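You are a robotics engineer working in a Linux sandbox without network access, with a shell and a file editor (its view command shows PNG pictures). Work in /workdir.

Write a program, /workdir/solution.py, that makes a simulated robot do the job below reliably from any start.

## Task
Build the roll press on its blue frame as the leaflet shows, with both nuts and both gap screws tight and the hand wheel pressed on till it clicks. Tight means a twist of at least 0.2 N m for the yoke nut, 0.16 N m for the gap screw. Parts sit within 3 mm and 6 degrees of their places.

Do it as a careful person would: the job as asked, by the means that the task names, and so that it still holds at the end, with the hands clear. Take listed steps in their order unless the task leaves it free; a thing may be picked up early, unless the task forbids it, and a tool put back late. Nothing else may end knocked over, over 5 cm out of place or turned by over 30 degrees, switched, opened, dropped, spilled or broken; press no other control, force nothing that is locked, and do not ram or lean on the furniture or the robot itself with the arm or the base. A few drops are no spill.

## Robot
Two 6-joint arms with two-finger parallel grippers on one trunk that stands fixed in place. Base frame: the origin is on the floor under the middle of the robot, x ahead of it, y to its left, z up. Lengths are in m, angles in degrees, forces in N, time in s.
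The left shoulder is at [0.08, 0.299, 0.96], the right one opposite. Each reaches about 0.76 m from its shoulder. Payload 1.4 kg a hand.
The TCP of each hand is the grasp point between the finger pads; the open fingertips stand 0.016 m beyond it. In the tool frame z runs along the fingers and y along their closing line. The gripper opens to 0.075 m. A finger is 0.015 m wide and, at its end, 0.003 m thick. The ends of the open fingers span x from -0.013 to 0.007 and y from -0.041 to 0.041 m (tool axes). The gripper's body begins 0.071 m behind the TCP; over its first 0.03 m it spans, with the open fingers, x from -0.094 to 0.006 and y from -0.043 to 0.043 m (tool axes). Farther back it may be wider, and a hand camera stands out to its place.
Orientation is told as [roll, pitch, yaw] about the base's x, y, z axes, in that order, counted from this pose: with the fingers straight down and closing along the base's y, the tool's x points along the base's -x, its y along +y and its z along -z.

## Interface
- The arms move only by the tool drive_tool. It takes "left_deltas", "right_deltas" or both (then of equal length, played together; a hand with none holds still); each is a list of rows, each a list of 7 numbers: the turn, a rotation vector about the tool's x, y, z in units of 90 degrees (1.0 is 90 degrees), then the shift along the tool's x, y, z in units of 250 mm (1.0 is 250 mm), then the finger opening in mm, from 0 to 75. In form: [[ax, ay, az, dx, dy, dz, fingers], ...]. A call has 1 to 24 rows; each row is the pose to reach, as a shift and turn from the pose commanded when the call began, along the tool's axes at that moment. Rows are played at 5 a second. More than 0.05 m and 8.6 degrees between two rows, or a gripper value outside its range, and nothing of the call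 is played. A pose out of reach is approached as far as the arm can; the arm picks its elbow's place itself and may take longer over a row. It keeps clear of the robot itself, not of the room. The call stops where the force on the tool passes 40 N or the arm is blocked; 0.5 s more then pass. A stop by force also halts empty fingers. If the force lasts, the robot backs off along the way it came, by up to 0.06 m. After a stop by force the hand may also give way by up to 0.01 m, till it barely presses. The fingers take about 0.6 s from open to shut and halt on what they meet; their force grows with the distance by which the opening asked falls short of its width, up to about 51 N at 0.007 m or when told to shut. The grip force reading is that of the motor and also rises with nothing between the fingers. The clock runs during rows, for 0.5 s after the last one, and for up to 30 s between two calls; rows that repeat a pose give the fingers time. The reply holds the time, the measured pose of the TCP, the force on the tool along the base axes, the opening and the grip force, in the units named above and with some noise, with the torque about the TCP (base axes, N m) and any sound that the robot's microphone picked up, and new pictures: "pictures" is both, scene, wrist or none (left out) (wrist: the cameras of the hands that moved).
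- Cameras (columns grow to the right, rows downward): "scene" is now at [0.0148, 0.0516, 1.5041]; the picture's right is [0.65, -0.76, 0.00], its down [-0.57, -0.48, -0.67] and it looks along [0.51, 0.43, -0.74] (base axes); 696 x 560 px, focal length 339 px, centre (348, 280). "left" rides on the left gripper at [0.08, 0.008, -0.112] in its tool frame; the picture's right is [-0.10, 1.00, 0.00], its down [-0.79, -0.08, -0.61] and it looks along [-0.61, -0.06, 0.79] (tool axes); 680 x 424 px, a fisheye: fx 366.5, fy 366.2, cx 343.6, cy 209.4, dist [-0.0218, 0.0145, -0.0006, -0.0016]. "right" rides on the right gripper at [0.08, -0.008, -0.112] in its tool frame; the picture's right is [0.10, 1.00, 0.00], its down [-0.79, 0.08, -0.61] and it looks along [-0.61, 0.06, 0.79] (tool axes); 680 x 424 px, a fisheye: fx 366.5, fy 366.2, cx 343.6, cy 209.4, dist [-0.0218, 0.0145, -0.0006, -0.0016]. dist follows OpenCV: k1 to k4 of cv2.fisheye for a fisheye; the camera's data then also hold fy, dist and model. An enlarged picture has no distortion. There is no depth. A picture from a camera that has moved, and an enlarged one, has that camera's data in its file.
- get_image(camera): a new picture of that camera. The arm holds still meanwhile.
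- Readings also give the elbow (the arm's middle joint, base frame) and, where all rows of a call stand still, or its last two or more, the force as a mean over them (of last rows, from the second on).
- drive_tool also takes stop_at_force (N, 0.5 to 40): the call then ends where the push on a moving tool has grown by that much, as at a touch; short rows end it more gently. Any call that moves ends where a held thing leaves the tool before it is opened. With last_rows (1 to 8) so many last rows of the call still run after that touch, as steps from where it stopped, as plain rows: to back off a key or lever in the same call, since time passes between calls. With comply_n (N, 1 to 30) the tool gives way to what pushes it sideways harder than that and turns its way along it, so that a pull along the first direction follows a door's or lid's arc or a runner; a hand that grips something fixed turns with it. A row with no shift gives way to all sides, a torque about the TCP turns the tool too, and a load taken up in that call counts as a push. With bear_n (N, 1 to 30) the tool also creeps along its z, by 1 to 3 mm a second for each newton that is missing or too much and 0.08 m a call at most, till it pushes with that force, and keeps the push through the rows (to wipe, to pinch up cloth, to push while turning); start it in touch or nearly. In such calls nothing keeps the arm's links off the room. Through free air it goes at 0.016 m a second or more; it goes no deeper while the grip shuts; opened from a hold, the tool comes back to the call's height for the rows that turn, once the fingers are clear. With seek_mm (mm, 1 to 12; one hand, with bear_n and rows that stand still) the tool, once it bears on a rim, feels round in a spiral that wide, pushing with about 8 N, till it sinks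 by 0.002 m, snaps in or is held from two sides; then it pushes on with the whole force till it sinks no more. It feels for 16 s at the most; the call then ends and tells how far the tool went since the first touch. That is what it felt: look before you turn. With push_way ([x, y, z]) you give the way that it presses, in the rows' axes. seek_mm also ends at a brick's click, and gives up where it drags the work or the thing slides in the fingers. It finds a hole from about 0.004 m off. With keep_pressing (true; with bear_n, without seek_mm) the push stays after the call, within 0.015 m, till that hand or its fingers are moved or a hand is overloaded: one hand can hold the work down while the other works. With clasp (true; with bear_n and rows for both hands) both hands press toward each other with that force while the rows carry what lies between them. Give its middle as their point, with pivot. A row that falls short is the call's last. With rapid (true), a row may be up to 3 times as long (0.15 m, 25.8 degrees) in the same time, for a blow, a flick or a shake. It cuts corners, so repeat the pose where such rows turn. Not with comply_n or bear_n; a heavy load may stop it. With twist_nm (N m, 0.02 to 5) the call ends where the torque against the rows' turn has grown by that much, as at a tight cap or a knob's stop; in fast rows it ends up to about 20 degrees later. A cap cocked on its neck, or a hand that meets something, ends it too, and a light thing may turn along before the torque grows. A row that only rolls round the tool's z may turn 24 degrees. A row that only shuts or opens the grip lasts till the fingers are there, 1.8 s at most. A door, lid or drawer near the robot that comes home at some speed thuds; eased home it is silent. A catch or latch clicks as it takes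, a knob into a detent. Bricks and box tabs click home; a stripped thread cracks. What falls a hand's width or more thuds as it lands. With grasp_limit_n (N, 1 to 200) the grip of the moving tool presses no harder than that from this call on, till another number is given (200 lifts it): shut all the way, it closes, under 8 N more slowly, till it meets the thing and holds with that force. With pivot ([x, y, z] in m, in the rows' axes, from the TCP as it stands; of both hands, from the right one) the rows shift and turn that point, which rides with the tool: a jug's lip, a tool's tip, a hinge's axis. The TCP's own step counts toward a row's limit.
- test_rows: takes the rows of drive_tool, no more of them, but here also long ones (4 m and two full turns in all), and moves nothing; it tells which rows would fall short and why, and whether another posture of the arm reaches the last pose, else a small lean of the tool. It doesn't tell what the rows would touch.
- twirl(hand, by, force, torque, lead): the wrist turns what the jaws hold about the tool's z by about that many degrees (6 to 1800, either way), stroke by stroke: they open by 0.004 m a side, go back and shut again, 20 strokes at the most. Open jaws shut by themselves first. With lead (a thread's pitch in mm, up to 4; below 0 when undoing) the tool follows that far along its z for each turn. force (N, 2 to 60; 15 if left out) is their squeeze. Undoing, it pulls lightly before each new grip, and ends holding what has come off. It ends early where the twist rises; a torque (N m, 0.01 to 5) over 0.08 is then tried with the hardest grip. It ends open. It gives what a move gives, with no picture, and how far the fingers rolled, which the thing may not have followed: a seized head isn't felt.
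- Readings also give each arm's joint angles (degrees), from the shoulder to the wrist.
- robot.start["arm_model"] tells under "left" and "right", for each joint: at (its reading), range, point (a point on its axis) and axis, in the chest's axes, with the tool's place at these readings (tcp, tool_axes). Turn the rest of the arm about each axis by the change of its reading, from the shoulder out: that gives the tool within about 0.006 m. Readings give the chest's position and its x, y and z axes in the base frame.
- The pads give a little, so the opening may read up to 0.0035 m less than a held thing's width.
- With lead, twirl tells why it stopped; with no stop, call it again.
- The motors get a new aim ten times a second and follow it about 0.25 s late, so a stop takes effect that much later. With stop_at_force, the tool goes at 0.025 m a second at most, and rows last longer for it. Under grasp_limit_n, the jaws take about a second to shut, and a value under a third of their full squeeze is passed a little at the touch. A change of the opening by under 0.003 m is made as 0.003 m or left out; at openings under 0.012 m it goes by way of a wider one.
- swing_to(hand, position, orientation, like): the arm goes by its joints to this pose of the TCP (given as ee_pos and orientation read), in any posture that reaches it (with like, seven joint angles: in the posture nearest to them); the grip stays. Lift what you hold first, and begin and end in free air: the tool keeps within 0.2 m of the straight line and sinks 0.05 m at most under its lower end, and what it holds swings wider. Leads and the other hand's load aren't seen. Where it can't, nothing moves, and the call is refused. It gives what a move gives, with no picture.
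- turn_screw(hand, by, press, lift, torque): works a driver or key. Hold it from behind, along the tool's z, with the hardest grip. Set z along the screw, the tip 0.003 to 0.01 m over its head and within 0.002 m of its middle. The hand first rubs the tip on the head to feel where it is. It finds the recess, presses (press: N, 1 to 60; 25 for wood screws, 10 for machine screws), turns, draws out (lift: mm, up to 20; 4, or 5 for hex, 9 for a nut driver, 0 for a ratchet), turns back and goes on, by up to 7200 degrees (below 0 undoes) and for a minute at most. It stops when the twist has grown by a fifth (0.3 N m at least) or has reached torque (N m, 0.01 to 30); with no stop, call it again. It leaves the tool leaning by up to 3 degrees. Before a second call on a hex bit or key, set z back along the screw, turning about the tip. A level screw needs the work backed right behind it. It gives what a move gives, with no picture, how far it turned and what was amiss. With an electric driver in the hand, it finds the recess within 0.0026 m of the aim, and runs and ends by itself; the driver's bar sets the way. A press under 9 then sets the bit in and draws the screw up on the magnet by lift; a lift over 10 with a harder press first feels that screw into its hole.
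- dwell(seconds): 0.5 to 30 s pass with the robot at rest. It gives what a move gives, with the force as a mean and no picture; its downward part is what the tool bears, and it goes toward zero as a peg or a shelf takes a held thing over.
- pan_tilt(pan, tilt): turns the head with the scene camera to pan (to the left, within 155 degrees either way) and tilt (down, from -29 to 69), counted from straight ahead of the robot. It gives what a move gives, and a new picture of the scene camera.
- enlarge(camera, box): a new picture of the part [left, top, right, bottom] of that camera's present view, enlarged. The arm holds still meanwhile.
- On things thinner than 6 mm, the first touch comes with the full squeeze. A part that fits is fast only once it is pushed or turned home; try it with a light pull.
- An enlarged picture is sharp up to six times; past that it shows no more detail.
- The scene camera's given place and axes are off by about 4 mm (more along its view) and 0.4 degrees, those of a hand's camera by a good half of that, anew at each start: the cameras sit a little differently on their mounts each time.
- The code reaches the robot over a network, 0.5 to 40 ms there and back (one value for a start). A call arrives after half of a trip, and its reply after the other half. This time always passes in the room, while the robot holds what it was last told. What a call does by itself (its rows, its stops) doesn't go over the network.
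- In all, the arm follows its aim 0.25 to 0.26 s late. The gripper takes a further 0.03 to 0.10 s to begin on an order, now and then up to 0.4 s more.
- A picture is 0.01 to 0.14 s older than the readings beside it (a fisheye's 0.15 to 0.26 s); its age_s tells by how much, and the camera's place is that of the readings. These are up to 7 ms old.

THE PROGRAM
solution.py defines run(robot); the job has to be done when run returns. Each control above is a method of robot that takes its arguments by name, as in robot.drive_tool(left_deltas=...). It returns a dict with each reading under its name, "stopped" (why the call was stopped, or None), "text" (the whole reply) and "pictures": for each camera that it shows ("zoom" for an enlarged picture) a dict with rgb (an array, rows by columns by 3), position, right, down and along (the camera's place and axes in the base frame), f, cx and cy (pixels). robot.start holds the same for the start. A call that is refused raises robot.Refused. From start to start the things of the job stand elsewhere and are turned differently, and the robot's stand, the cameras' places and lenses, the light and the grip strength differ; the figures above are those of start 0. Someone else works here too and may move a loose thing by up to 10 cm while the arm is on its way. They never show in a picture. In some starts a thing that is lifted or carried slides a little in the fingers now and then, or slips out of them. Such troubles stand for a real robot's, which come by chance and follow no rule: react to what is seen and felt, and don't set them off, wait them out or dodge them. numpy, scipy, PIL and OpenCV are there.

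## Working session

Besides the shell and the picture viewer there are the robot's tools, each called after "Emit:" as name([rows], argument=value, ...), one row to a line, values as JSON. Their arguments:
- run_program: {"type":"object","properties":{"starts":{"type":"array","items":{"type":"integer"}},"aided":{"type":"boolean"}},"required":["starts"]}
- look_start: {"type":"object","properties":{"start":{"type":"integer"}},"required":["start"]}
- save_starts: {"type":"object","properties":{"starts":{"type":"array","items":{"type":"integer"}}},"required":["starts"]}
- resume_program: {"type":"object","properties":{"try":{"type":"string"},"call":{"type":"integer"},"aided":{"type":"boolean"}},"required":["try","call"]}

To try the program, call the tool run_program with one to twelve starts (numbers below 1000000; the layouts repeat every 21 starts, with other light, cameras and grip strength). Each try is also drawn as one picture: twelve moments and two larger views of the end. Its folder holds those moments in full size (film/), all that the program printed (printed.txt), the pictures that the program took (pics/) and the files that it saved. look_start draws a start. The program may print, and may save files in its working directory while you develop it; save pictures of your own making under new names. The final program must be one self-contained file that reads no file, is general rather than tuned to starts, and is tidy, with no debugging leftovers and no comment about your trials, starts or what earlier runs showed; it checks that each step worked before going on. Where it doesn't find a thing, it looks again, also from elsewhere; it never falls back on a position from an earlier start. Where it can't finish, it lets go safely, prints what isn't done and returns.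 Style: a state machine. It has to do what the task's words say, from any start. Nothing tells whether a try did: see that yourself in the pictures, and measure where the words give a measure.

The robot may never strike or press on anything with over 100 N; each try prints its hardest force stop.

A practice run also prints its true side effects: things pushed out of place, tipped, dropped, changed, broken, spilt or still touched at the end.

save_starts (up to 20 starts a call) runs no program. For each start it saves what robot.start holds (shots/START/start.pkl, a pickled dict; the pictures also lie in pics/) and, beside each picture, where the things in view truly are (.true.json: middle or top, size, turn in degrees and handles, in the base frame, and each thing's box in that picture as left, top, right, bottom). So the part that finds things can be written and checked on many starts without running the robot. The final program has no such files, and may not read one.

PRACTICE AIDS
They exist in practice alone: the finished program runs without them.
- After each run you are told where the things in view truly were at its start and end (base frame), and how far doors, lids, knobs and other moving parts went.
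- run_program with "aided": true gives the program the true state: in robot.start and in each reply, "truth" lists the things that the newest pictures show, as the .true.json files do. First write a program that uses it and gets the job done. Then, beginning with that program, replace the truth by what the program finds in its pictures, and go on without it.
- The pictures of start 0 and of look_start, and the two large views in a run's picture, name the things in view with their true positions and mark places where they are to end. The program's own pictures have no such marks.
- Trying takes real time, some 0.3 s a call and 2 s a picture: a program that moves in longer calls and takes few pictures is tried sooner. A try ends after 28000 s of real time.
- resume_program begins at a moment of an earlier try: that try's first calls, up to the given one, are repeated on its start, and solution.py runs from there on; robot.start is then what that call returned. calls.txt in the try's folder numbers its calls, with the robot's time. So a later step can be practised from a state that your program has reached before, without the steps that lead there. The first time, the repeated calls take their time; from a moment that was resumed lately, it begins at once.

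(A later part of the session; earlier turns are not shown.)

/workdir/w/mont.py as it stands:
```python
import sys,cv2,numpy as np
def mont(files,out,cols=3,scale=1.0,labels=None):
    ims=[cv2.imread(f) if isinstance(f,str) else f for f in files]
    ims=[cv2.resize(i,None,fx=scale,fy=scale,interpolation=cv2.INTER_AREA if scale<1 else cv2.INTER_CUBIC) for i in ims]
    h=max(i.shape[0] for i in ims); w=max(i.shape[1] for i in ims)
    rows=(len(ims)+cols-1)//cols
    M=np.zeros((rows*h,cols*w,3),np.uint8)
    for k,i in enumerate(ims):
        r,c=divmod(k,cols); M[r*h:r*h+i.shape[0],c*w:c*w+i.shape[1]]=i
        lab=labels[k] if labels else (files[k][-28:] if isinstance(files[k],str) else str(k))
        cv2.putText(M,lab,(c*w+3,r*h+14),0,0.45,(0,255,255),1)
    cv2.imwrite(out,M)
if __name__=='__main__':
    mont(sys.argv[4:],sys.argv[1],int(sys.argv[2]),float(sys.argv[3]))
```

```bash
cd /workdir; cat src/j_job.py; cat w/devlib.py w/build.py w/n.sh
```

```text
# ---------------------------------------------------------------- the job

PARKED = np.array([0, 10, 95, 60, 90, 0]) * DEG
AXLES = {"nut": EZ, "screw": EZ, "lower roll": EY, "upper roll": EY, "wheel": EY}  # what a round part may spin about
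LOBES = {"screw": 12, "wheel": 14}


def own_turn(kind, R):
    """The turn nearest to R that leaves a part of this kind in its place."""
    if kind in AXLES:
        u = np.roll(AXLES[kind], 1)
        v = np.cross(AXLES[kind], u)
        return pose(R=rot(AXLES[kind] * np.arctan2(v @ R @ u - u @ R @ v, u @ R @ u + v @ R @ v)))
    return max(likenesses(kind), key=lambda turn: np.trace(turn[:3, :3].T @ R))


def tolerance(across, along, turn, line):
    """Weights for a miss: so much across a line, so much along it, and so much of a turn count as 1."""
    weights = np.zeros((6, 6))
    weights[:3, :3] = (np.eye(3) - np.outer(line, line)) / across + np.outer(line, line) / along
    weights[3:, 3:] = np.eye(3) / turn
    return weights


def carried_over(T, doubt):
    """A pose's covariance, given in some axes, in the axes of T as seen from those."""
    R = T[:3, :3].T
    A = np.block([[R, -R @ skew(T[:3, 3])], [np.zeros((3, 3)), R]])
    return A @ doubt @ A.T


class Job:
    """A state machine: each state is a method that returns the next one."""

    def __init__(self, robot):
        self.robot = robot
        self.arms = [Arm(robot, hand) for hand in SIDE]
        self.seats = press_seats()
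        self.pan = robot.start["head pan, tilt"][0]
        self.bench = self.wide = self.plan = self.held = self.busy = None
        self.setbacks = 0

    def run(self, state):
        while state:
            checkpoint(self, state)  # DEV
            try:
                state = state()
            except Trouble as trouble:
                note("TROUBLE", repr(trouble))  # DEV
                self.setbacks += 1
                state = self.recover if self.setbacks < 4 and isinstance(trouble, Slipped) else None

    # ---- getting to know the bench

    def parked(self, arm):
        return PARKED + np.eye(6)[0] * (-SIDE[arm.hand] * self.pan - 80) * DEG

    def begin(self):
        for arm in self.arms:
            arm.swing(self.parked(arm))
        for turn in (0, 45, -45, 90, -90):
            self.wide = View(self.robot.pan_tilt(pan=float(np.clip(self.pan + turn, -150, 150)), tilt=54)["pictures"]["scene"])
            frame = find_frame(self.robot, self.wide)
            if frame is not None:
                break
        else:
            raise Trouble("the blue frame is not to be seen")
        self.bench = Bench(inv(turned(frame, self.wide.told[:3, 3], np.cross(frame[:3, 2], EZ))))
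        self.wide.T = inv(frame) @ self.wide.told
        for arm in self.arms:
            arm.base = self.bench.base
        note("frame", frame[:3, 3], heading(frame) / DEG)  # DEV
        return self.survey

    def blockers(self, without=None, arm=None):
        things = [(shape, T, 0.5 * MM) for shape, T in self.bench.visible(without)]
        if arm is not None:
            things.append((hand_shape(arm.hand, arm.width, False), arm.tool(), 1.5 * MM))
        return things

    def survey(self):
        size = np.diff(BENCH_AREA, axis=0)[0] / (2, 4)
        middles = [np.r_[BENCH_AREA[0] + size * (i + 0.5, j + 0.5), 0] for i in range(2) for j in range(4)]
        views = [enlarged(self.robot, self.wide, around(middle, size / 2 + 0.02, (0, 0.04))) for middle in middles]
        self.bench.parts = []
        for kind, fit in detect(list(filter(None, views)), list(LOOKS), self.blockers()):
            note("found", kind, fit.T[:3, 3], round(heading(fit.T) / DEG), round(fit.merit, 2))  # DEV
            if kind == "lower roll":
                view = enlarged(self.robot, self.wide, around(fit.T[:3, 3], 0.12, (-0.02, 0.02)))
                fit = fit_pose(SHAPES[kind], fit.T, spread((3, 3, 1), (0.5, 0.5, 3)), [view], [(RACK, footing(fit.T), 0)])
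                kind = roll_kind(view, fit.T, self.blockers())
            if sum(p.kind == kind for p in self.bench.parts) < sum(s.kind == kind for s in self.seats):
                self.bench.add(Part(kind, fit.T))
        return self.choose if self.plan else self.calibrate

    def recover(self):
        arm = self.plan.arm
        arm.weight, self.held = 0.0, None
        arm.opening = self.plan.grip.wide
        self.park()
        snap(self, None, self.plan.part.T[:3, 3], 0.12)  # DEV
        return self.survey

    def calibrate(self):
        """Each arm that reaches the frame looks at it from three sides."""
        useful = []
        for arm in self.arms:
            toward = -apply(arm.base, shoulder(arm.hand))
            bearing = np.arctan2(toward[1], toward[0])
            poses = []
            for least, turn, distance, z in ((5, 0, 0.38, 0.06), (5, 35, 0.32, 0.06), (5, -35, 0.32, 0.06), (40, 0, 0.3, 0.08)):
                choices = [viewpoint(arm, z * EZ, (least + more) * DEG, bearing + turn * DEG, distance) for more in range(0, 31, 5)]
                poses += [T for T in choices if arm.solve(T)[1] > 10 * DEG][:1]
            if len(poses) < 3:
                continue
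            for k, T in enumerate(poses):
                self.travel(arm, T)
                search = (0.08, 0.03, 0.02, 0.02)[k]
                view = arm.look(around(np.zeros(3), 0.1 + search, (0, 0.12)))
                fit = arm.locate(view, FRAME, np.eye(4), np.zeros((6, 6)), self.blockers(arm=arm)[-1:], search)
                if fit.share < 0.4:
                    raise Trouble("a hand camera does not find the frame")
            useful.append(arm)
        self.arms = useful
        return self.choose

    # ---- moving about

    def travel(self, arm, goal):
        """Take an arm, with what it holds, to a tool pose or to joint angles; the other arm makes room first."""
        if self.busy not in (None, arm):
            self.park()
        self.busy = arm
        if not arm.aim_known:
            arm.swing(arm.q)
        bodies = [(hand_shape(arm.hand, max(arm.opening, arm.width)), np.eye(4))]
        if self.held is not None:
            bodies.append((self.plan.part.shape, arm.eye() @ self.held))
        arm.follow(passage(arm, arm.solve(goal)[0] if goal.ndim == 2 else goal, bodies, self.bench.solids()))

    def park(self):
        if self.busy is not None:
            self.travel(self.busy, self.parked(self.busy))
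            self.busy = None

    # ---- taking a part

    def choose(self):
        if not self.seats:
            return self.finish
        seat = self.seats[0]
        parts = [p for p in self.bench.parts if p.kind == seat.kind]
        if not parts:
            raise Trouble(f"no {seat.kind} is to be seen")
        self.plan = best_plan(self.arms, parts, seat, self.bench.solids)
        if self.plan is None:
            raise Trouble(f"no way to bring the {seat.name}")
        note("plan", seat.name, self.plan.arm.hand, round(self.plan.cost, 1), self.plan.take[:3, 3], self.plan.give[:3, 2], self.plan.release)  # DEV
        return self.pick

    def sight_part(self, arm, part, search):
        """Fit a loose part in a new picture of the hand camera."""
        view = arm.look(around(apply(part.T, part.shape.middle), 0.8 * part.shape.size + search, (-0.02, 0.02)))
        doubt = np.linalg.inv(spread((3, 3, 0.7 if part.kind in STANDS else 0.2), (0.2, 10 if part.kind == "wheel" else 0.2, 3)))
        fit = arm.locate(view, part.shape, part.T, doubt, self.blockers(part, arm), search)
        note("part", part.kind, round(fit.share, 2), pose_step(part.T, fit.T) / UNITS)  # DEV
        if fit.share > 0.3:
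            part.T = resting_pose(part.kind, fit.T)
        return fit.share > 0.3

    def pick(self):
        plan = self.plan
        arm, part = plan.arm, plan.part
        hover = hover_over(part.kind) * EZ
        arm.opening = plan.grip.wide
        self.travel(arm, shifted(part.T @ plan.take, hover))
        if not self.sight_part(arm, part, 15 * MM):
            raise Trouble("part not seen")
        above = shifted(part.T @ plan.take, hover)
        if norm((above - arm.tool())[:2, 3]) > 4 * MM:
            arm.go(above)
        arm.go(part.T @ plan.take)
        self.sight_part(arm, part, 3 * MM)
        T = part.T @ plan.take
        arm.settle(T, T[:3, 3], tolerance(1.5 * MM, 1.5 * MM, 2 * DEG, EZ), 4)
        arm.grip(0)
        note("width", arm.width / MM, plan.grip.width / MM)  # DEV
        if abs(arm.width + 0.5 * MM - plan.grip.width) > 3 * MM:
            raise Trouble("grip failed")
        off = pose_step(part.T @ plan.take, arm.tool()) * (1, 0, 1, 0, 1, 0)
        self.held = inv(step_pose(plan.take, off) @ arm.eye())
        self.bench.parts.remove(part)
        arm.weight = WEIGHTS.get(part.kind, 0.5)
        arm.go(shifted(arm.tool(), hover))
        return self.carry

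    # ---- putting it in

    def held_pose(self):
        return self.plan.arm.camera() @ self.held

    def tool_for(self, rise):
        """The tool's pose that brings the held part to its seat, so far short of it."""
        plan = self.plan
        grip = plan.arm.eye() @ self.held
        return plan.seat.at(rise) @ own_turn(plan.seat.kind, (plan.give @ grip)[:3, :3]) @ inv(grip)

    def sight_frame(self, search):
        """Fit the frame in a new picture, around the seat that is being filled."""
        arm, seat, shape = self.plan.arm, self.plan.seat, self.plan.part.shape
        view = arm.look(around(apply(seat.at(seat.entry), shape.middle), 0.07, (-0.07, 0.03)))
        others = self.blockers(arm=arm)[1:] + [(shape, seat.T if self.held is None else self.held_pose(), 2 * MM)]
        return arm.locate(view, FRAME, np.eye(4), np.zeros((6, 6)), others, search), view

    def sight_held(self, search):
        """Fit the held part in a close picture."""
        arm, shape = self.plan.arm, self.plan.part.shape
        view = arm.look(np.vstack([apply(shifted(self.held_pose(), 4 * MM * e), shape.cloud) for e in (EZ, -EZ, EY, -EY)]), 70)
        doubt = carried_over(arm.eye() @ self.held, np.linalg.inv(spread(2, (0.7, 2, 0.7))))
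        fit = search_pose(shape, self.held_pose(), np.linalg.inv(doubt), view, self.blockers(arm=arm), search)
        note("held", round(fit.share, 2), pose_step(self.held_pose(), fit.T) / UNITS)  # DEV
        if fit.share > 0.3:
            self.held = inv(view.T) @ fit.T

    def rise(self):
        seat = self.plan.seat
        return float((seat.T[:3, 3] - self.held_pose()[:3, 3]) @ seat.way)

    def offset(self):
        """Where the held part is, as a step from its seat."""
        T = self.held_pose()
        return pose_step(self.plan.seat.T, T @ inv(own_turn(self.plan.seat.kind, T[:3, :3])))

    def carry(self):
        arm, seat = self.plan.arm, self.plan.seat
        self.travel(arm, self.tool_for(approach_rise(seat)))
        note("weight", arm.force)  # DEV
        self.sight_frame(10 * MM)
        self.sight_held(5 * MM)
        T = self.tool_for(self.rise())
        arm.settle(T, seat.at(self.rise())[:3, 3], tolerance(1.5 * MM, 5 * MM, 2 * DEG, seat.way), 3)
        return self.insert

    def nodding(self):
        """How the held part moves with the shoulder joint, for each radian."""
        arm = self.plan.arm
        return arm.slopes(arm.angles(), self.held_pose()[:3, 3])[:3, 1]

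    def nod(self, rise, **options):
        """Raise or lower the held part by the shoulder joint alone: friction holds the others where they are."""
        arm = self.plan.arm
        arm.follow([arm.angles() + JOINT[1] * (self.rise() - rise) / (self.nodding() @ self.plan.seat.way)], **options)

    def align(self, shift):
        """Creep to where a nod leads the part into its guides, until a picture confirms the place."""
        arm, seat = self.plan.arm, self.plan.seat
        lever = {"yoke": 70, "lower roll": 40, "upper roll": 40}.get(seat.kind, 20)
        for _ in range(3):
            if self.rise() < seat.entry + 2 * MM:
                self.nod(seat.entry + STANDOFF)
            self.sight_frame(3 * MM)
            line = unit(self.nodding())
            start = shift - STANDOFF * line / (line @ seat.way)
            T, point = shifted(self.tool_for(seat.entry), start), seat.at(seat.entry)[:3, 3] + start
            if arm.settle(T, point, tolerance(0.7 * MM, 3 * MM, 0.7 / lever, line), 6) == 0:
                break

    def depth(self):
        """How far the held part is in its guides, allowing for the bending of the arm under its push."""
        arm, seat = self.plan.arm, self.plan.seat
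        push = max(0.0, -(arm.force + arm.weight * EZ) @ seat.way)
        return seat.entry - self.rise() - FLEX * push * (seat.way @ arm.slopes(arm.angles())[:3]) ** 2 @ (1 / STIFFNESS)

    def dive(self):
        """Nod the part into its guides; tells whether it went in."""
        seat = self.plan.seat
        for push in (0, 2.5, 5):
            self.nod(seat.entry - 7 * MM, push=np.r_[push * seat.way, 0, 0, 0], free=False)
            note("dive", self.offset() / UNITS, self.depth() / MM, self.plan.arm.force)  # DEV
            if self.depth() > 4 * MM:
                return True
        return False

    def insert(self):
        arm, seat = self.plan.arm, self.plan.seat
        arm.go(self.tool_for(seat.entry + STANDOFF + 2 * MM))
        for shift in np.array([(0, 0), (1.3, 0), (-1.3, 0), (0, 1), (0, -1), (2.6, 0), (-2.6, 0)]) * MM:
            self.align(np.r_[shift, 0])
            if self.dive():
                return self.lower
        raise Trouble("does not go in")

    def lower(self):
        plan = self.plan
        arm = plan.arm
        arm.go(self.tool_for(plan.release - 1 * MM), stride=6 * MM, free=False)
        note("lowered", self.offset() / UNITS, plan.release / MM, arm.force)  # DEV
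        return self.release

    def release(self):
        plan = self.plan
        arm, seat = plan.arm, plan.seat
        T = self.tool_for(approach_rise(seat))
        arm.weight = 0.0
        arm.grip(plan.grip.loose)
        self.held = None
        arm.go(T)
        view = self.sight_frame(0)[1]
        fit = search_pose(plan.part.shape, seat.T, spread((1, 1, 3), 2), view, self.blockers(arm=arm), 5 * MM)
        note("check", seat.name, round(fit.share, 2), pose_step(seat.T, fit.T) / UNITS)  # DEV
        snap(self, None, seat.T[:3, 3], 0.07) if fit.share < 0.3 else None  # DEV
        self.bench.press.append((plan.part.shape, seat.T))
        self.seats.remove(seat)
        self.setbacks = 0
        return self.choose

    def finish(self):
        self.park()


WEIGHTS = {"lower roll": 6.4, "upper roll": 6.6, "lower half": 1.0, "upper half": 1.0, "double": 2.0, "yoke": 3}
STANDOFF = 5 * MM


def run(robot):
    if develop(robot):  # DEV
        return  # DEV
    job = Job(robot)
    job.run(job.begin)
# ---------------------------------------------------------------- development only
import glob, io, os, pickle, time, traceback
UNITS = np.array([MM] * 3 + [DEG] * 3)
np.set_printoptions(precision=2, suppress=True, linewidth=200)
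DEV = dict(n=0, pic=0, log=[], t=0.0, robot=None, stop=None)
def note(*a):
    with open("notes.txt", "a") as f:
        print(f"[{DEV['n']} {DEV['t']:.0f}s]", *[round(float(x), 3) if isinstance(x, (float, np.floating)) else x for x in a], file=f)
def trace(tag, arm, **k):
    DEV["log"].append(dict(tag=tag, n=DEV["n"], hand=arm.hand, q=arm.q.copy(), angles=arm.angles(), state=arm.state.copy(), wrench=np.r_[arm.force, arm.torque], weight=arm.weight, width=arm.width, **k))
    if tag == "settled": note("  settled", k["tries"], round(k["size"], 2), k["miss"] / UNITS)
    if tag == "locate": note("  locate", round(k["share"], 2), k["step"] / UNITS, "chi", round(k["chi"], 1))
def replay(shape, T, info, view, blockers, search, fit):
    name = [k for k, v in SHAPES.items() if v is shape] + ["frame" if shape is FRAME else "other"]
    v = view.at(view.T); v.rgb = cv2.imencode(".jpg", view.rgb, [cv2.IMWRITE_JPEG_QUALITY, 96, cv2.IMWRITE_JPEG_SAMPLING_FACTOR, cv2.IMWRITE_JPEG_SAMPLING_FACTOR_444])[1]; v.cache = {}
    with open(f"k{DEV['n']:04d}_{name[0].replace(' ', '')}.pkl", "wb") as f: Saver(f).dump((shape, T, info, v, blockers, search, fit))
def _names():
    d = {id(v): ("g", k) for k, v in globals().items() if isinstance(v, (type, Shape)) and getattr(v, "__module__", __name__) == __name__}
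    d.update({id(v): ("s", k) for k, v in SHAPES.items()}); d.update({id(v): ("t", k) for k, v in STANDS.items()})
    d[id(DEV["robot"])] = ("r", 0); d.pop(id(None), None)
    return d
class Saver(pickle.Pickler):
    def persistent_id(s, o):
        if not hasattr(s, "names"): s.names = _names()
        if isinstance(o, dict) and "pictures" in o and "text" in o: return ("v", {k: v for k, v in o.items() if k != "pictures"})
        if isinstance(o, Shape) and hasattr(o, "key"): return ("h", o.key)
        return s.names.get(id(o))
class Loader(pickle.Unpickler):
    def persistent_load(s, p):
        return {"g": lambda k: globals()[k], "s": SHAPES.get, "t": STANDS.get, "r": lambda k: DEV["robot"], "v": lambda k: k, "h": lambda k: gripper_shape(*k)}[p[0]](p[1])
_gripper_shape = gripper_shape
def gripper_shape(*k):
    s = _gripper_shape(*k); s.key = k; return s
class Counting:
    def __init__(s, robot): s.r = robot; s.start = robot.start; s.Refused = robot.Refused
    def __getattr__(s, name):
        def call(**k):
            r = getattr(s.r, name)(**k); DEV["n"] += 1; DEV["t"] = r.get("t", DEV["t"])
            for cam, p in r.get("pictures", {}).items():
                if name in ("enlarge", "get_image"): DEV["last"] = (DEV["n"], cam)
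            if r.get("stopped"): note("STOPPED", name, r["stopped"])
            for line in r["text"].splitlines():
                if any(w in line.lower() for w in ("sound", "click", "thud", "crack", "heard", "short", "microphone")): note("TEXT", line[:200])
            return r
        return call
def checkpoint(job, state):
    name = state.__name__
    note("==", name, job.seats[0].name if job.seats else "")
    if job.wide is not None: job.wide.cache = {}
    wide = job.wide.rgb if job.wide is not None else None
    if job.wide is not None: job.wide.rgb = None
    lenses = [a.lens.rgb for a in job.arms]
    for a in job.arms: a.lens.rgb = None
    with open(f"c{DEV['n']:04d}_{name}.ck", "wb") as f: Saver(f).dump((job, name, DEV["n"]))
    if job.wide is not None: job.wide.rgb = wide
    pickle.dump(DEV["log"], open("log.pkl", "wb"))
    if STOP and STOP(job, name): raise SystemExit
def develop(robot):
    DEV["robot"] = Counting(robot)
    try:
        if RESUME and robot.start["t"] > 0:
            job, name, DEV["n"] = Loader(open(RESUME, "rb")).load()
            if EXPERIMENT: EXPERIMENT(job)
            else: job.run(getattr(job, RESUME_STATE or name))
        else:
            job = Job(DEV["robot"]); job.run(job.begin)
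    except SystemExit: pass
    except Exception:
        note(traceback.format_exc()); print(traceback.format_exc()[-600:])
    pickle.dump(DEV["log"], open("log.pkl", "wb"))
    return True
RESUME = RESUME_STATE = STOP = EXPERIMENT = None
def snap(job, arm=None, at=None, r=0.05, tag=""):
    """Save close pictures of a spot from the scene camera and the hand camera."""
    at = job.plan.seat.at(job.plan.seat.entry)[:3, 3] if at is None else np.asarray(at, float)
    job.wide.rgb = np.zeros((560, 696, 3), np.uint8) if job.wide.rgb is None else job.wide.rgb
    v = enlarged(job.robot, job.wide, around(at, r, (-r, r)))
    if v is not None: cv2.imwrite(f"s{DEV['n']:04d}_scene{tag}.jpg", v.rgb[:, :, ::-1])
    if arm is not None:
        v = arm.look(around(at, 0.6 * r, (-0.6 * r, 0.6 * r)), 70); cv2.imwrite(f"s{DEV['n']:04d}_hand{tag}.jpg", v.rgb[::-1, ::-1, ::-1])
def brief(r):
    return " | ".join(l for l in r["text"].splitlines() if not l.startswith(("left_", "right_", "t:", "chest", "head ")))[:500]
"""build.py [final] | [key=value ...] [x=file]"""
import glob,sys,re
src='\n\n'.join(open(f).read().rstrip('\n')+'\n' for f in sorted(glob.glob('/workdir/src/*.py')))
if sys.argv[1:2]==['final']:
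    src=''.join(l for l in src.splitlines(True) if not l.rstrip().endswith('# DEV'))
else:
    src+='\n\n'+open('/workdir/w/devlib.py').read()
    for a in sys.argv[1:]:
        k,v=a.split('=',1)
        if k=='x': src+='\n'+open(v).read()
        elif k=='resume':
            run,n=v.split(':'); f=sorted(glob.glob(f'/workdir/runs/{run}*/c{int(n):04d}_*.ck'),key=__import__('os').path.getmtime)[-1]; src+=f'\nRESUME={f!r}\n'; print(f)
        elif k=='state': src+=f'\nRESUME_STATE={v!r}\n'
        elif k=='stop': src+=f'\nSTOP=lambda job,name: name=="choose" and job.seats and job.seats[0].name=={v!r}\n'
open('/workdir/solution.py','w').write(src)
compile(src,'solution.py','exec')
#!/bin/bash
# n.sh RUN regex [width]
for d in /workdir/runs/$1*; do echo "## ${d##*/}"; grep -E "$2" $d/notes.txt | sed -E 's/ +/ /g; s/\[ /[/g; s/ \]/]/g' | cut -c1-${3:-140}; done
```

View /workdir/w/leaf.png

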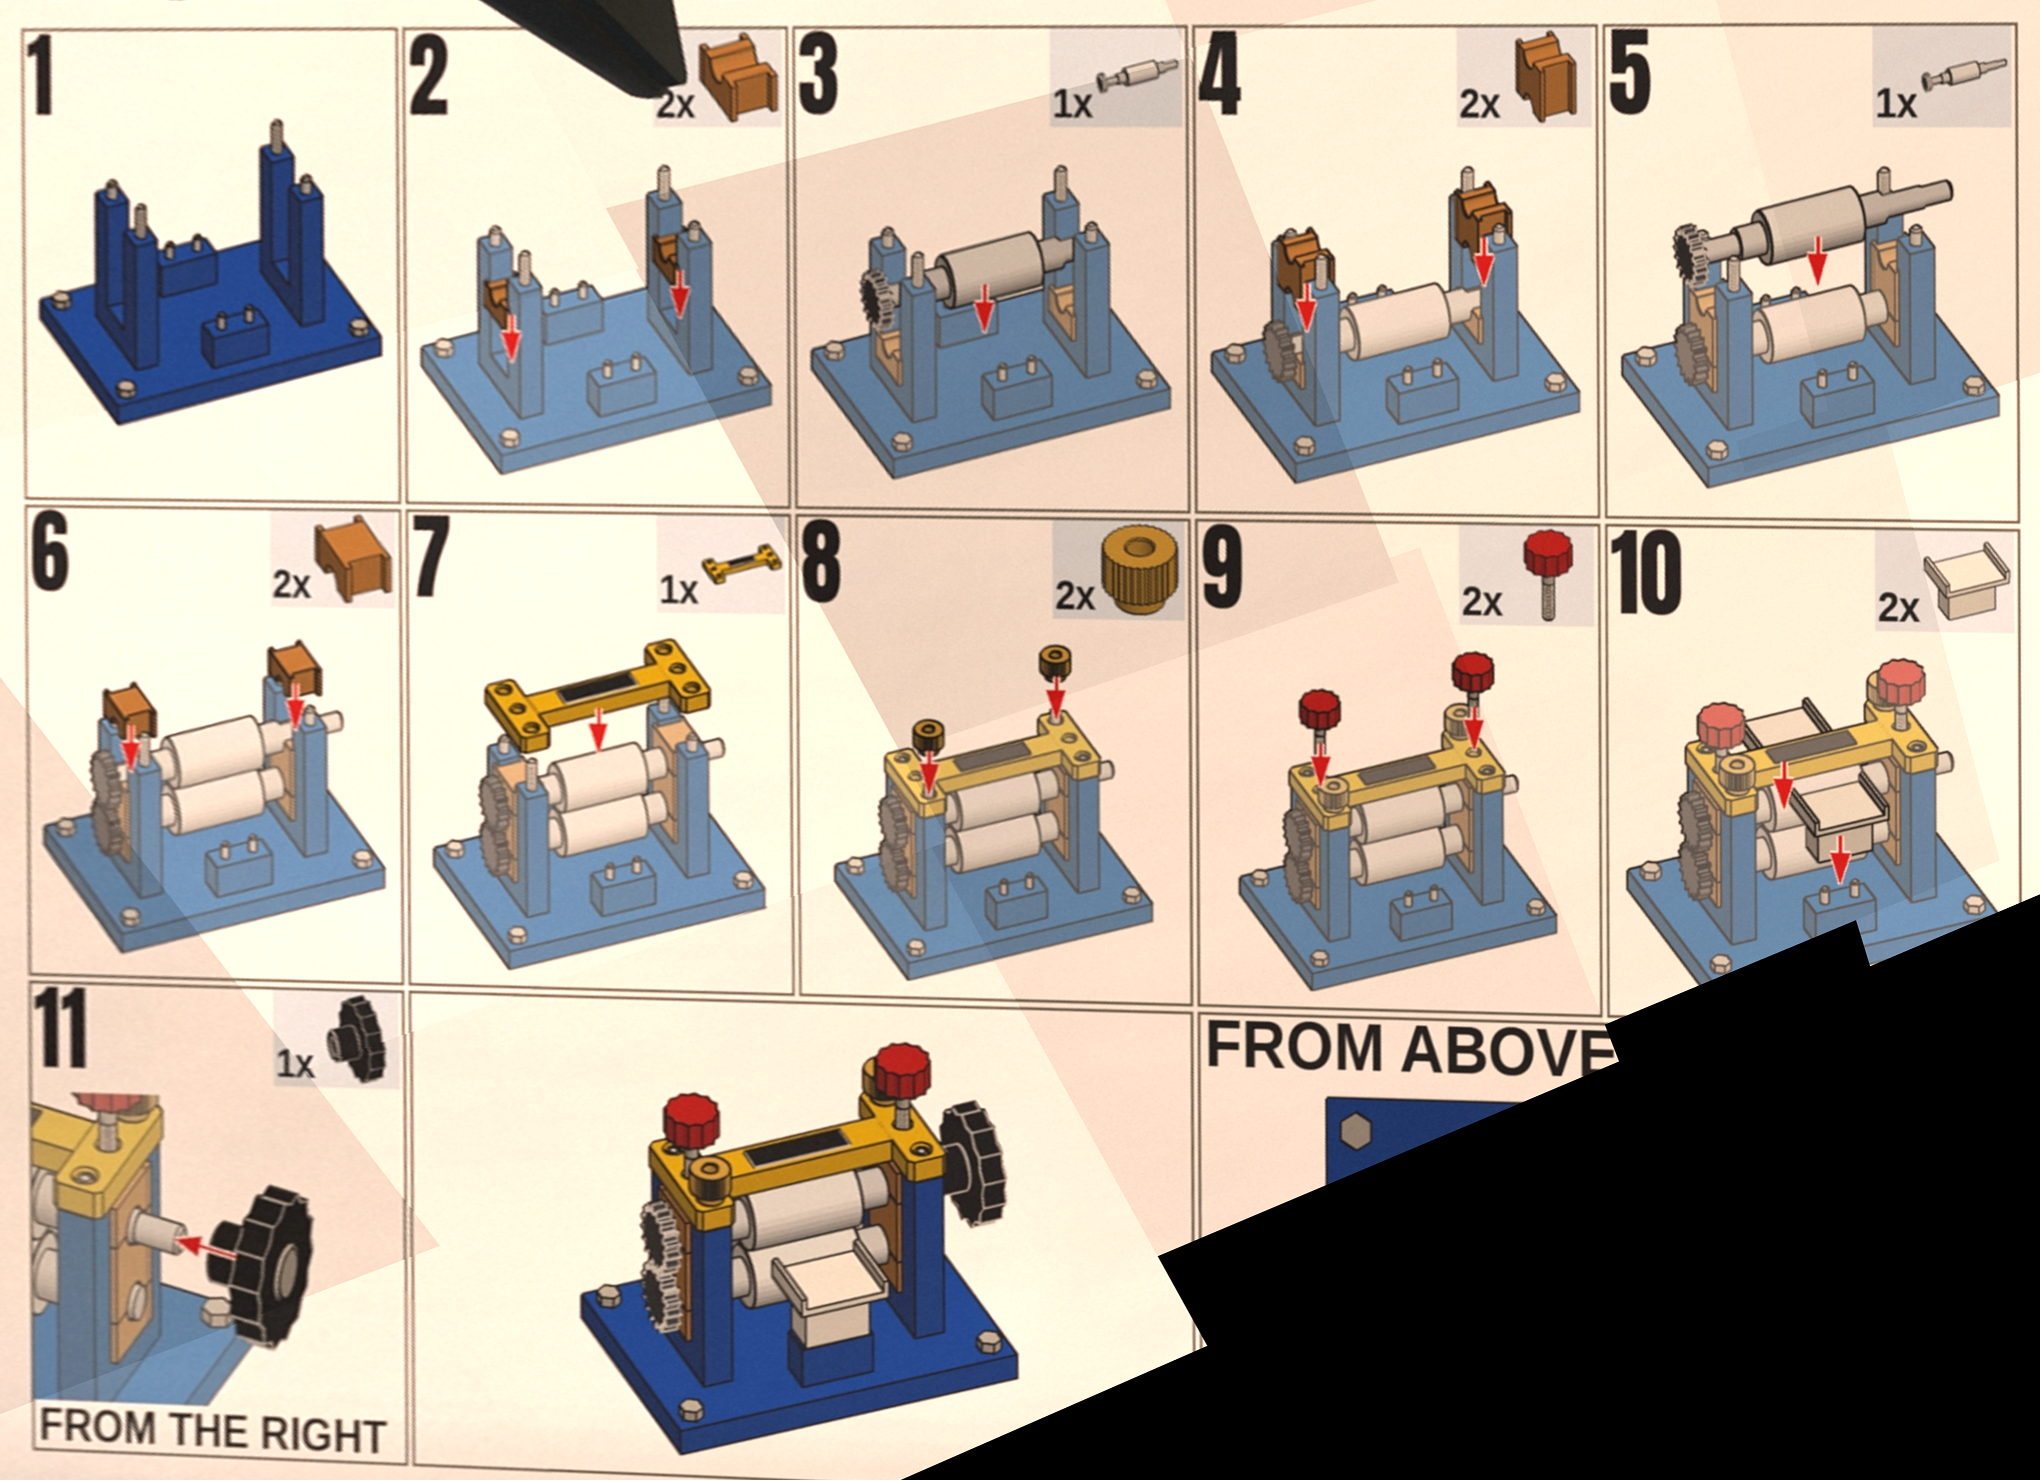

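```bash
cd /workdir; cat w/t27.py | head -70; cat w/show.py w/snaps.py w/fl.py; ls runs/022_start12 | head -80; nproc; free -g
```

```text
exec(open('/workdir/w/dev.py').read())
M=[(1,(0,0,.13),1.47),(2,(.12,0,.054),.98),(3,(.055,0,0),.47),(4,(.03,0,0),.4),(5,(.09,0,-.005),.75)]
def tau(hand,q):
    fr,ax=links(hand,q); t=np.zeros(6)
    for i,c,m in M:
        p=apply(fr[i],c)
        for j in range(i+1): t[j]+=np.cross(p-fr[j][:3,3],[0,0,-9.81*m])@ax[j]
    return t
S=pickle.load(open(glob.glob('runs/019*/sysid.pkl')[0],'rb'))
P=[e for e in S['D'] if e.get('F') is not None]
for j in (1,2,3):
    t=np.array([-(jacobian('left',e['q']).T@np.r_[S['base'][:3,:3].T@e['wrench'][:3],S['base'][:3,:3].T@e['wrench'][3:]])[j] for e in P]); l=np.array([(e['aim']-e['q'])[j] for e in P])
    print('J',j+1,'kp',np.polyfit(l,t,1), 'res',np.std(t-np.polyval(np.polyfit(l,t,1),l)))
rows=[[] for j in range(6)]
for r in sorted(glob.glob('runs/022*')):
    for e in pickle.load(open(r+'/log.pkl','rb')):
        if e['tag']!='follow' or np.any(e['push']) or len(e['route'])<4: continue
        q=e['route'][-1]; J=jacobian(e['hand'],q+e['state'][OFFSETS]); load=J[2]*e['weight']; L=e['leads']; w=e['ways'][-1]
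        aim=q+(1+FLEX)*load/np.array([80,80,80,20,10,10])+L.mean(0)+w*(L[0]-L[1])/2; g=tau(e['hand'],q+e['state'][OFFSETS])
        for j in range(1,6):
            mv=np.diff(e['route'][-4:,j])
            if np.all(mv*w[j]>0.1*DEG) and abs(e['angles'][j]-q[j])<3.5*DEG: rows[j].append((r[-2:]+e['hand'][0],w[j],load[j],-g[j],(aim-e['q'])[j]/DEG))
for j in range(1,6):
    R=rows[j]; ids=sorted({r[0] for r in R}); w,l,g,y=np.array([r[1:] for r in R]).T
    I=np.array([[r[0]==i for i in ids] for r in R],float)
    A=np.c_[l,g-g.mean(),w*(np.abs(l+g)-np.abs(l+g).mean()),I,I*w[:,None]]; wt=np.ones(len(y))
    for _ in range(6):
        x=np.linalg.solve(A.T@(A*wt[:,None])+1e-3*np.eye(A.shape[1]),A.T@(wt*y)); res=y-A@x; wt=1/(1+(res/.3)**2)
    print('J',j+1,len(R),'kp',round(57.3/x[0],1),'grav',round(x[1],3),'fric/Nm',round(x[2],3),'mean|t|',np.abs(l+g).mean().round(2),'maxload',np.abs(l).max().round(2),'bias',x[3:3+len(ids)],'band',x[3+len(ids):],'mad',np.median(np.abs(res)).round(2))
"""show.py cols scale crop  run:pattern ...   (run:s1234 for snaps)"""
exec(open('/workdir/w/dev.py').read())
cols,sc,crop=int(sys.argv[1]),float(sys.argv[2]),int(sys.argv[3]); ims=[];labs=[]
for a in sys.argv[4:]:
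    run,ps=a.split(':')
    for p in ps.split(','):
        for f in sorted(glob.glob(f'/workdir/runs/{run}*/{p}*.jpg' if p[0]=='s' and p[1] in '0123456789*' else f'/workdir/runs/{run}*/k*{p}*.pkl')):
            lab=f.split('/')[-2][9:]+' '+f.split('/')[-1][1:-4]
            if f.endswith('jpg'): im=cv2.imread(f)
            else:
                shape,T,info,v,bl,search,fit=loadkept(f); v.rgb=(255*(v.rgb/255)**.75).astype(np.uint8)
                im=draw(v,[(shape,fit.T)] if crop>=0 else [],v.T[2,3]<.6,2 if crop>0 else 1,crop>0,crop); lab+=f' {fit.share:.2f}'
            ims.append(cv2.resize(im,None,fx=680/max(im.shape),fy=680/max(im.shape),interpolation=cv2.INTER_AREA)); labs.append(lab)
mont(ims,'/workdir/w/m1.png',cols,sc,labs)
"""snaps.py run [cols] [scale] [pattern]"""
import sys,glob,cv2
sys.path.insert(0,'/workdir/w')
from mont import mont
pat=sys.argv[4] if len(sys.argv)>4 else ''
fs=sorted(f for p in pat.split(',') for f in glob.glob(f'/workdir/runs/{sys.argv[1]}*/s*{p}*.jpg'))
ims=[cv2.imread(f) for f in fs]; ims=[cv2.resize(i,None,fx=600/max(i.shape),fy=600/max(i.shape),interpolation=cv2.INTER_AREA) for i in ims]
mont(ims,'/workdir/w/m1.png',int(sys.argv[2]) if len(sys.argv)>2 else 4,float(sys.argv[3]) if len(sys.argv)>3 else .6,[f.split('/')[-2][9:]+' '+f.split('/')[-1][1:-4] for f in fs])
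exec(open('/workdir/w/dev.py').read())
L=pickle.load(open(glob.glob(f'runs/{sys.argv[1]}*/log.pkl')[0],'rb')); a,b=(int(x) for x in sys.argv[2:4])
for e in L:
    if e['tag']=='follow' and a<=e['n']<=b:
        q=e['angles']; r=e['route']
        print(e['n'],e['hand'][0],len(r)-1,'want',' '.join(f'{x:6.2f}' for x in (r[-1]-r[-2])/DEG),'| short',' '.join(f'{x:5.2f}' if w else f'{x:4.1f}.' for x,w in zip((r[-1]-q)/DEG,e['ways'][-1])),e['wrench'][:3])
c0000_begin.ck
c0004_survey.ck
c0014_calibrate.ck
c0034_choose.ck
c0034_pick.ck
c0046_carry.ck
c0051_insert.ck
c0060_lower.ck
c0061_release.ck
c0064_choose.ck
c0064_pick.ck
c0076_carry.ck
c0081_insert.ck
c0094_lower.ck
c0095_release.ck
c0098_choose.ck
c0098_pick.ck
c0111_carry.ck
c0117_insert.ck
c0168_lower.ck
c0169_release.ck
c0172_choose.ck
c0172_pick.ck
c0179_carry.ck
c0185_insert.ck
c0191_lower.ck
c0192_release.ck
c0195_choose.ck
c0195_pick.ck
c0206_carry.ck
c0212_insert.ck
c0221_lower.ck
c0222_release.ck
c0225_choose.ck
c0225_pick.ck
c0235_carry.ck
c0241_insert.ck
c0267_lower.ck
c0268_release.ck
c0271_choose.ck
c0271_pick.ck
c0281_carry.ck
c0286_insert.ck
c0294_lower.ck
c0295_release.ck
c0298_choose.ck
c0298_pick.ck
c0309_carry.ck
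c0313_insert.ck
c0321_lower.ck
c0322_release.ck
c0325_choose.ck
c0325_pick.ck
c0339_carry.ck
c0345_insert.ck
c0371_lower.ck
c0372_release.ck
c0375_choose.ck
calls.txt
film
film.png
k0017_frame.pkl
k0019_frame.pkl
k0021_frame.pkl
k0023_frame.pkl
k0028_frame.pkl
k0030_frame.pkl
k0032_frame.pkl
k0034_frame.pkl
k0039_lowerhalf.pkl
k0042_lowerhalf.pkl
k0048_frame.pkl
k0049_lowerhalf.pkl
k0053_frame.pkl
k0056_frame.pkl
k0058_frame.pkl
k0064_frame.pkl
k0064_lowerhalf.pkl
k0069_lowerhalf.pkl
k0072_lowerhalf.pkl
2
               total        used        free      shared  buff/cache   available
Mem:               3           0           3           0           0           3
Swap:              0           0           0
```

```bash
cd /workdir; w/n.sh 022 "STOPPED|TEXT" 200 | head -40; head -c 600 runs/022_start6/calls.txt; grep -n "blocked" runs/0*/calls.txt | head -5; cat w/dev.py | head -40
```

```text
## 022_start11
## 022_start12
## 022_start6
[102 194s] STOPPED drive_tool stopped in row 20 (left hand): the arm was blocked; the commanded pose is now the measured one
[106 198s] STOPPED drive_tool stopped in row 3 (left hand): the arm was blocked; the commanded pose is now the measured one
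[107 200s] STOPPED drive_tool stopped in row 4 (left hand): the arm was blocked; the commanded pose is now the measured one
[158 256s] STOPPED drive_tool stopped in row 3 (left hand): the arm was blocked; the commanded pose is now the measured one
[233 375s] STOPPED drive_tool stopped in row 3 (left hand): the arm was blocked; the commanded pose is now the measured one
[234 377s] STOPPED drive_tool stopped in row 5 (left hand): the arm was blocked; the commanded pose is now the measured one
[235 380s] STOPPED drive_tool stopped in row 8 (left hand): the arm was blocked; the commanded pose is now the measured one
[236 382s] STOPPED drive_tool stopped in row 4 (left hand): the arm was blocked; the commanded pose is now the measured one
[265 413s] STOPPED drive_tool stopped in row 3 (left hand): the arm was blocked; the commanded pose is now the measured one
[271 419s] STOPPED drive_tool stopped in row 3 (left hand): the arm was blocked; the commanded pose is now the measured one
[272 421s] STOPPED drive_tool stopped in row 4 (left hand): the arm was blocked; the commanded pose is now the measured one
[277 427s] STOPPED drive_tool stopped in row 3 (left hand): the arm was blocked; the commanded pose is now the measured one
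[279 430s] STOPPED drive_tool stopped in row 3 (left hand): the arm was blocked; the commanded pose is now the measured one
[281 433s] STOPPED drive_tool stopped in row 3 (left hand): the arm was blocked; the commanded pose is now the measured one
[282 435s] STOPPED drive_tool stopped in row 4 (left hand): the arm was blocked; the commanded pose is now the measured one
[285 439s] STOPPED drive_tool stopped in row 2 (left hand): the arm was blocked (hand on something outside); the commanded pose is now the measured one
[334 510s] STOPPED drive_tool stopped in row 7 (right hand): the held thing left the tool; the commanded pose is now the measured one
[334 510s] TEXT heard: thud
## 022_start9
1 2.1 s swing_to
2 3.3 s swing_to
3 4.4 s pan_tilt
4 4.4 s enlarge
5 4.9 s enlarge
6 5.0 s enlarge
7 5.0 s enlarge
8 5.0 s enlarge
9 5.0 s enlarge
10 5.1 s enlarge
11 5.1 s enlarge
12 5.1 s enlarge
13 27.1 s enlarge
14 27.1 s enlarge
15 30.3 s drive_tool
16 33.5 s drive_tool
17 33.5 s enlarge
18 36.9 s drive_tool
19 36.9 s enlarge
20 41.2 s drive_tool
21 41.2 s enlarge
22 44.9 s drive_tool
23 44.9 s enlarge
24 48.8 s drive_tool
25 51.9 s drive_tool
26 55.8 s drive_tool
27 59.4 s drive_tool
28 59.4 s enlarge
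29 62.6 s drive_tool
30 62.6 s enlarge
31 67.0 s drive_tool
32 67.0 s enlarge
33 70.6 simport glob,os,pickle,json,sys
for _f in sorted(glob.glob('/workdir/src/*.py'))+['/workdir/w/devlib.py']: exec(compile(open(_f).read(),_f,'exec'))
def note(*a): print(*[round(float(x), 3) if isinstance(x, (float, np.floating)) else x for x in a])
def replay(*a): pass
np.set_printoptions(precision=2,suppress=True,linewidth=170)
sys.path.insert(0,'/workdir/w')
from mont import mont
def loadpic(f):
    f=f[:-4] if f.endswith('.png') else f
    p=pickle.load(open(f+'.pkl','rb')) if os.path.exists(f+'.pkl') else json.load(open(f+'.json'))
    p['rgb']=cv2.imread(f+'.png')[:,:,::-1].copy(); return p
def loadkept(f):
    a=list(Loader(open(f,'rb')).load()); a[3].rgb=cv2.imdecode(a[3].rgb,1); return a
def loadck(f): return Loader(open(f,'rb')).load()[0]
def draw(view,items,flip=False,scale=1,crop=None,pad=25):
    im=cv2.resize(view.rgb[:,:,::-1],None,fx=scale,fy=scale,interpolation=cv2.INTER_CUBIC).copy(); allu=[]
    for sh,T in items:
        P,_,_,col,cont,_=sh.outline(apply(inv(T),view.T[:3,3]))
        u=(view.project(apply(T,P))+.5)*scale-.5; allu.append(u)
        for q,c in zip(u,cont):
            if np.abs(q).max()<5000: cv2.circle(im,(int(q[0]*16),int(q[1]*16)),10,(0,255,0) if c else (255,0,255),-1,cv2.LINE_AA,4)
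    if crop:
        u=allu[-1]; a=np.maximum(u.min(0)-pad,0).astype(int); b=(u.max(0)+pad).astype(int); im=im[a[1]:b[1],a[0]:b[0]]
    return im[::-1,::-1].copy() if flip else im
```

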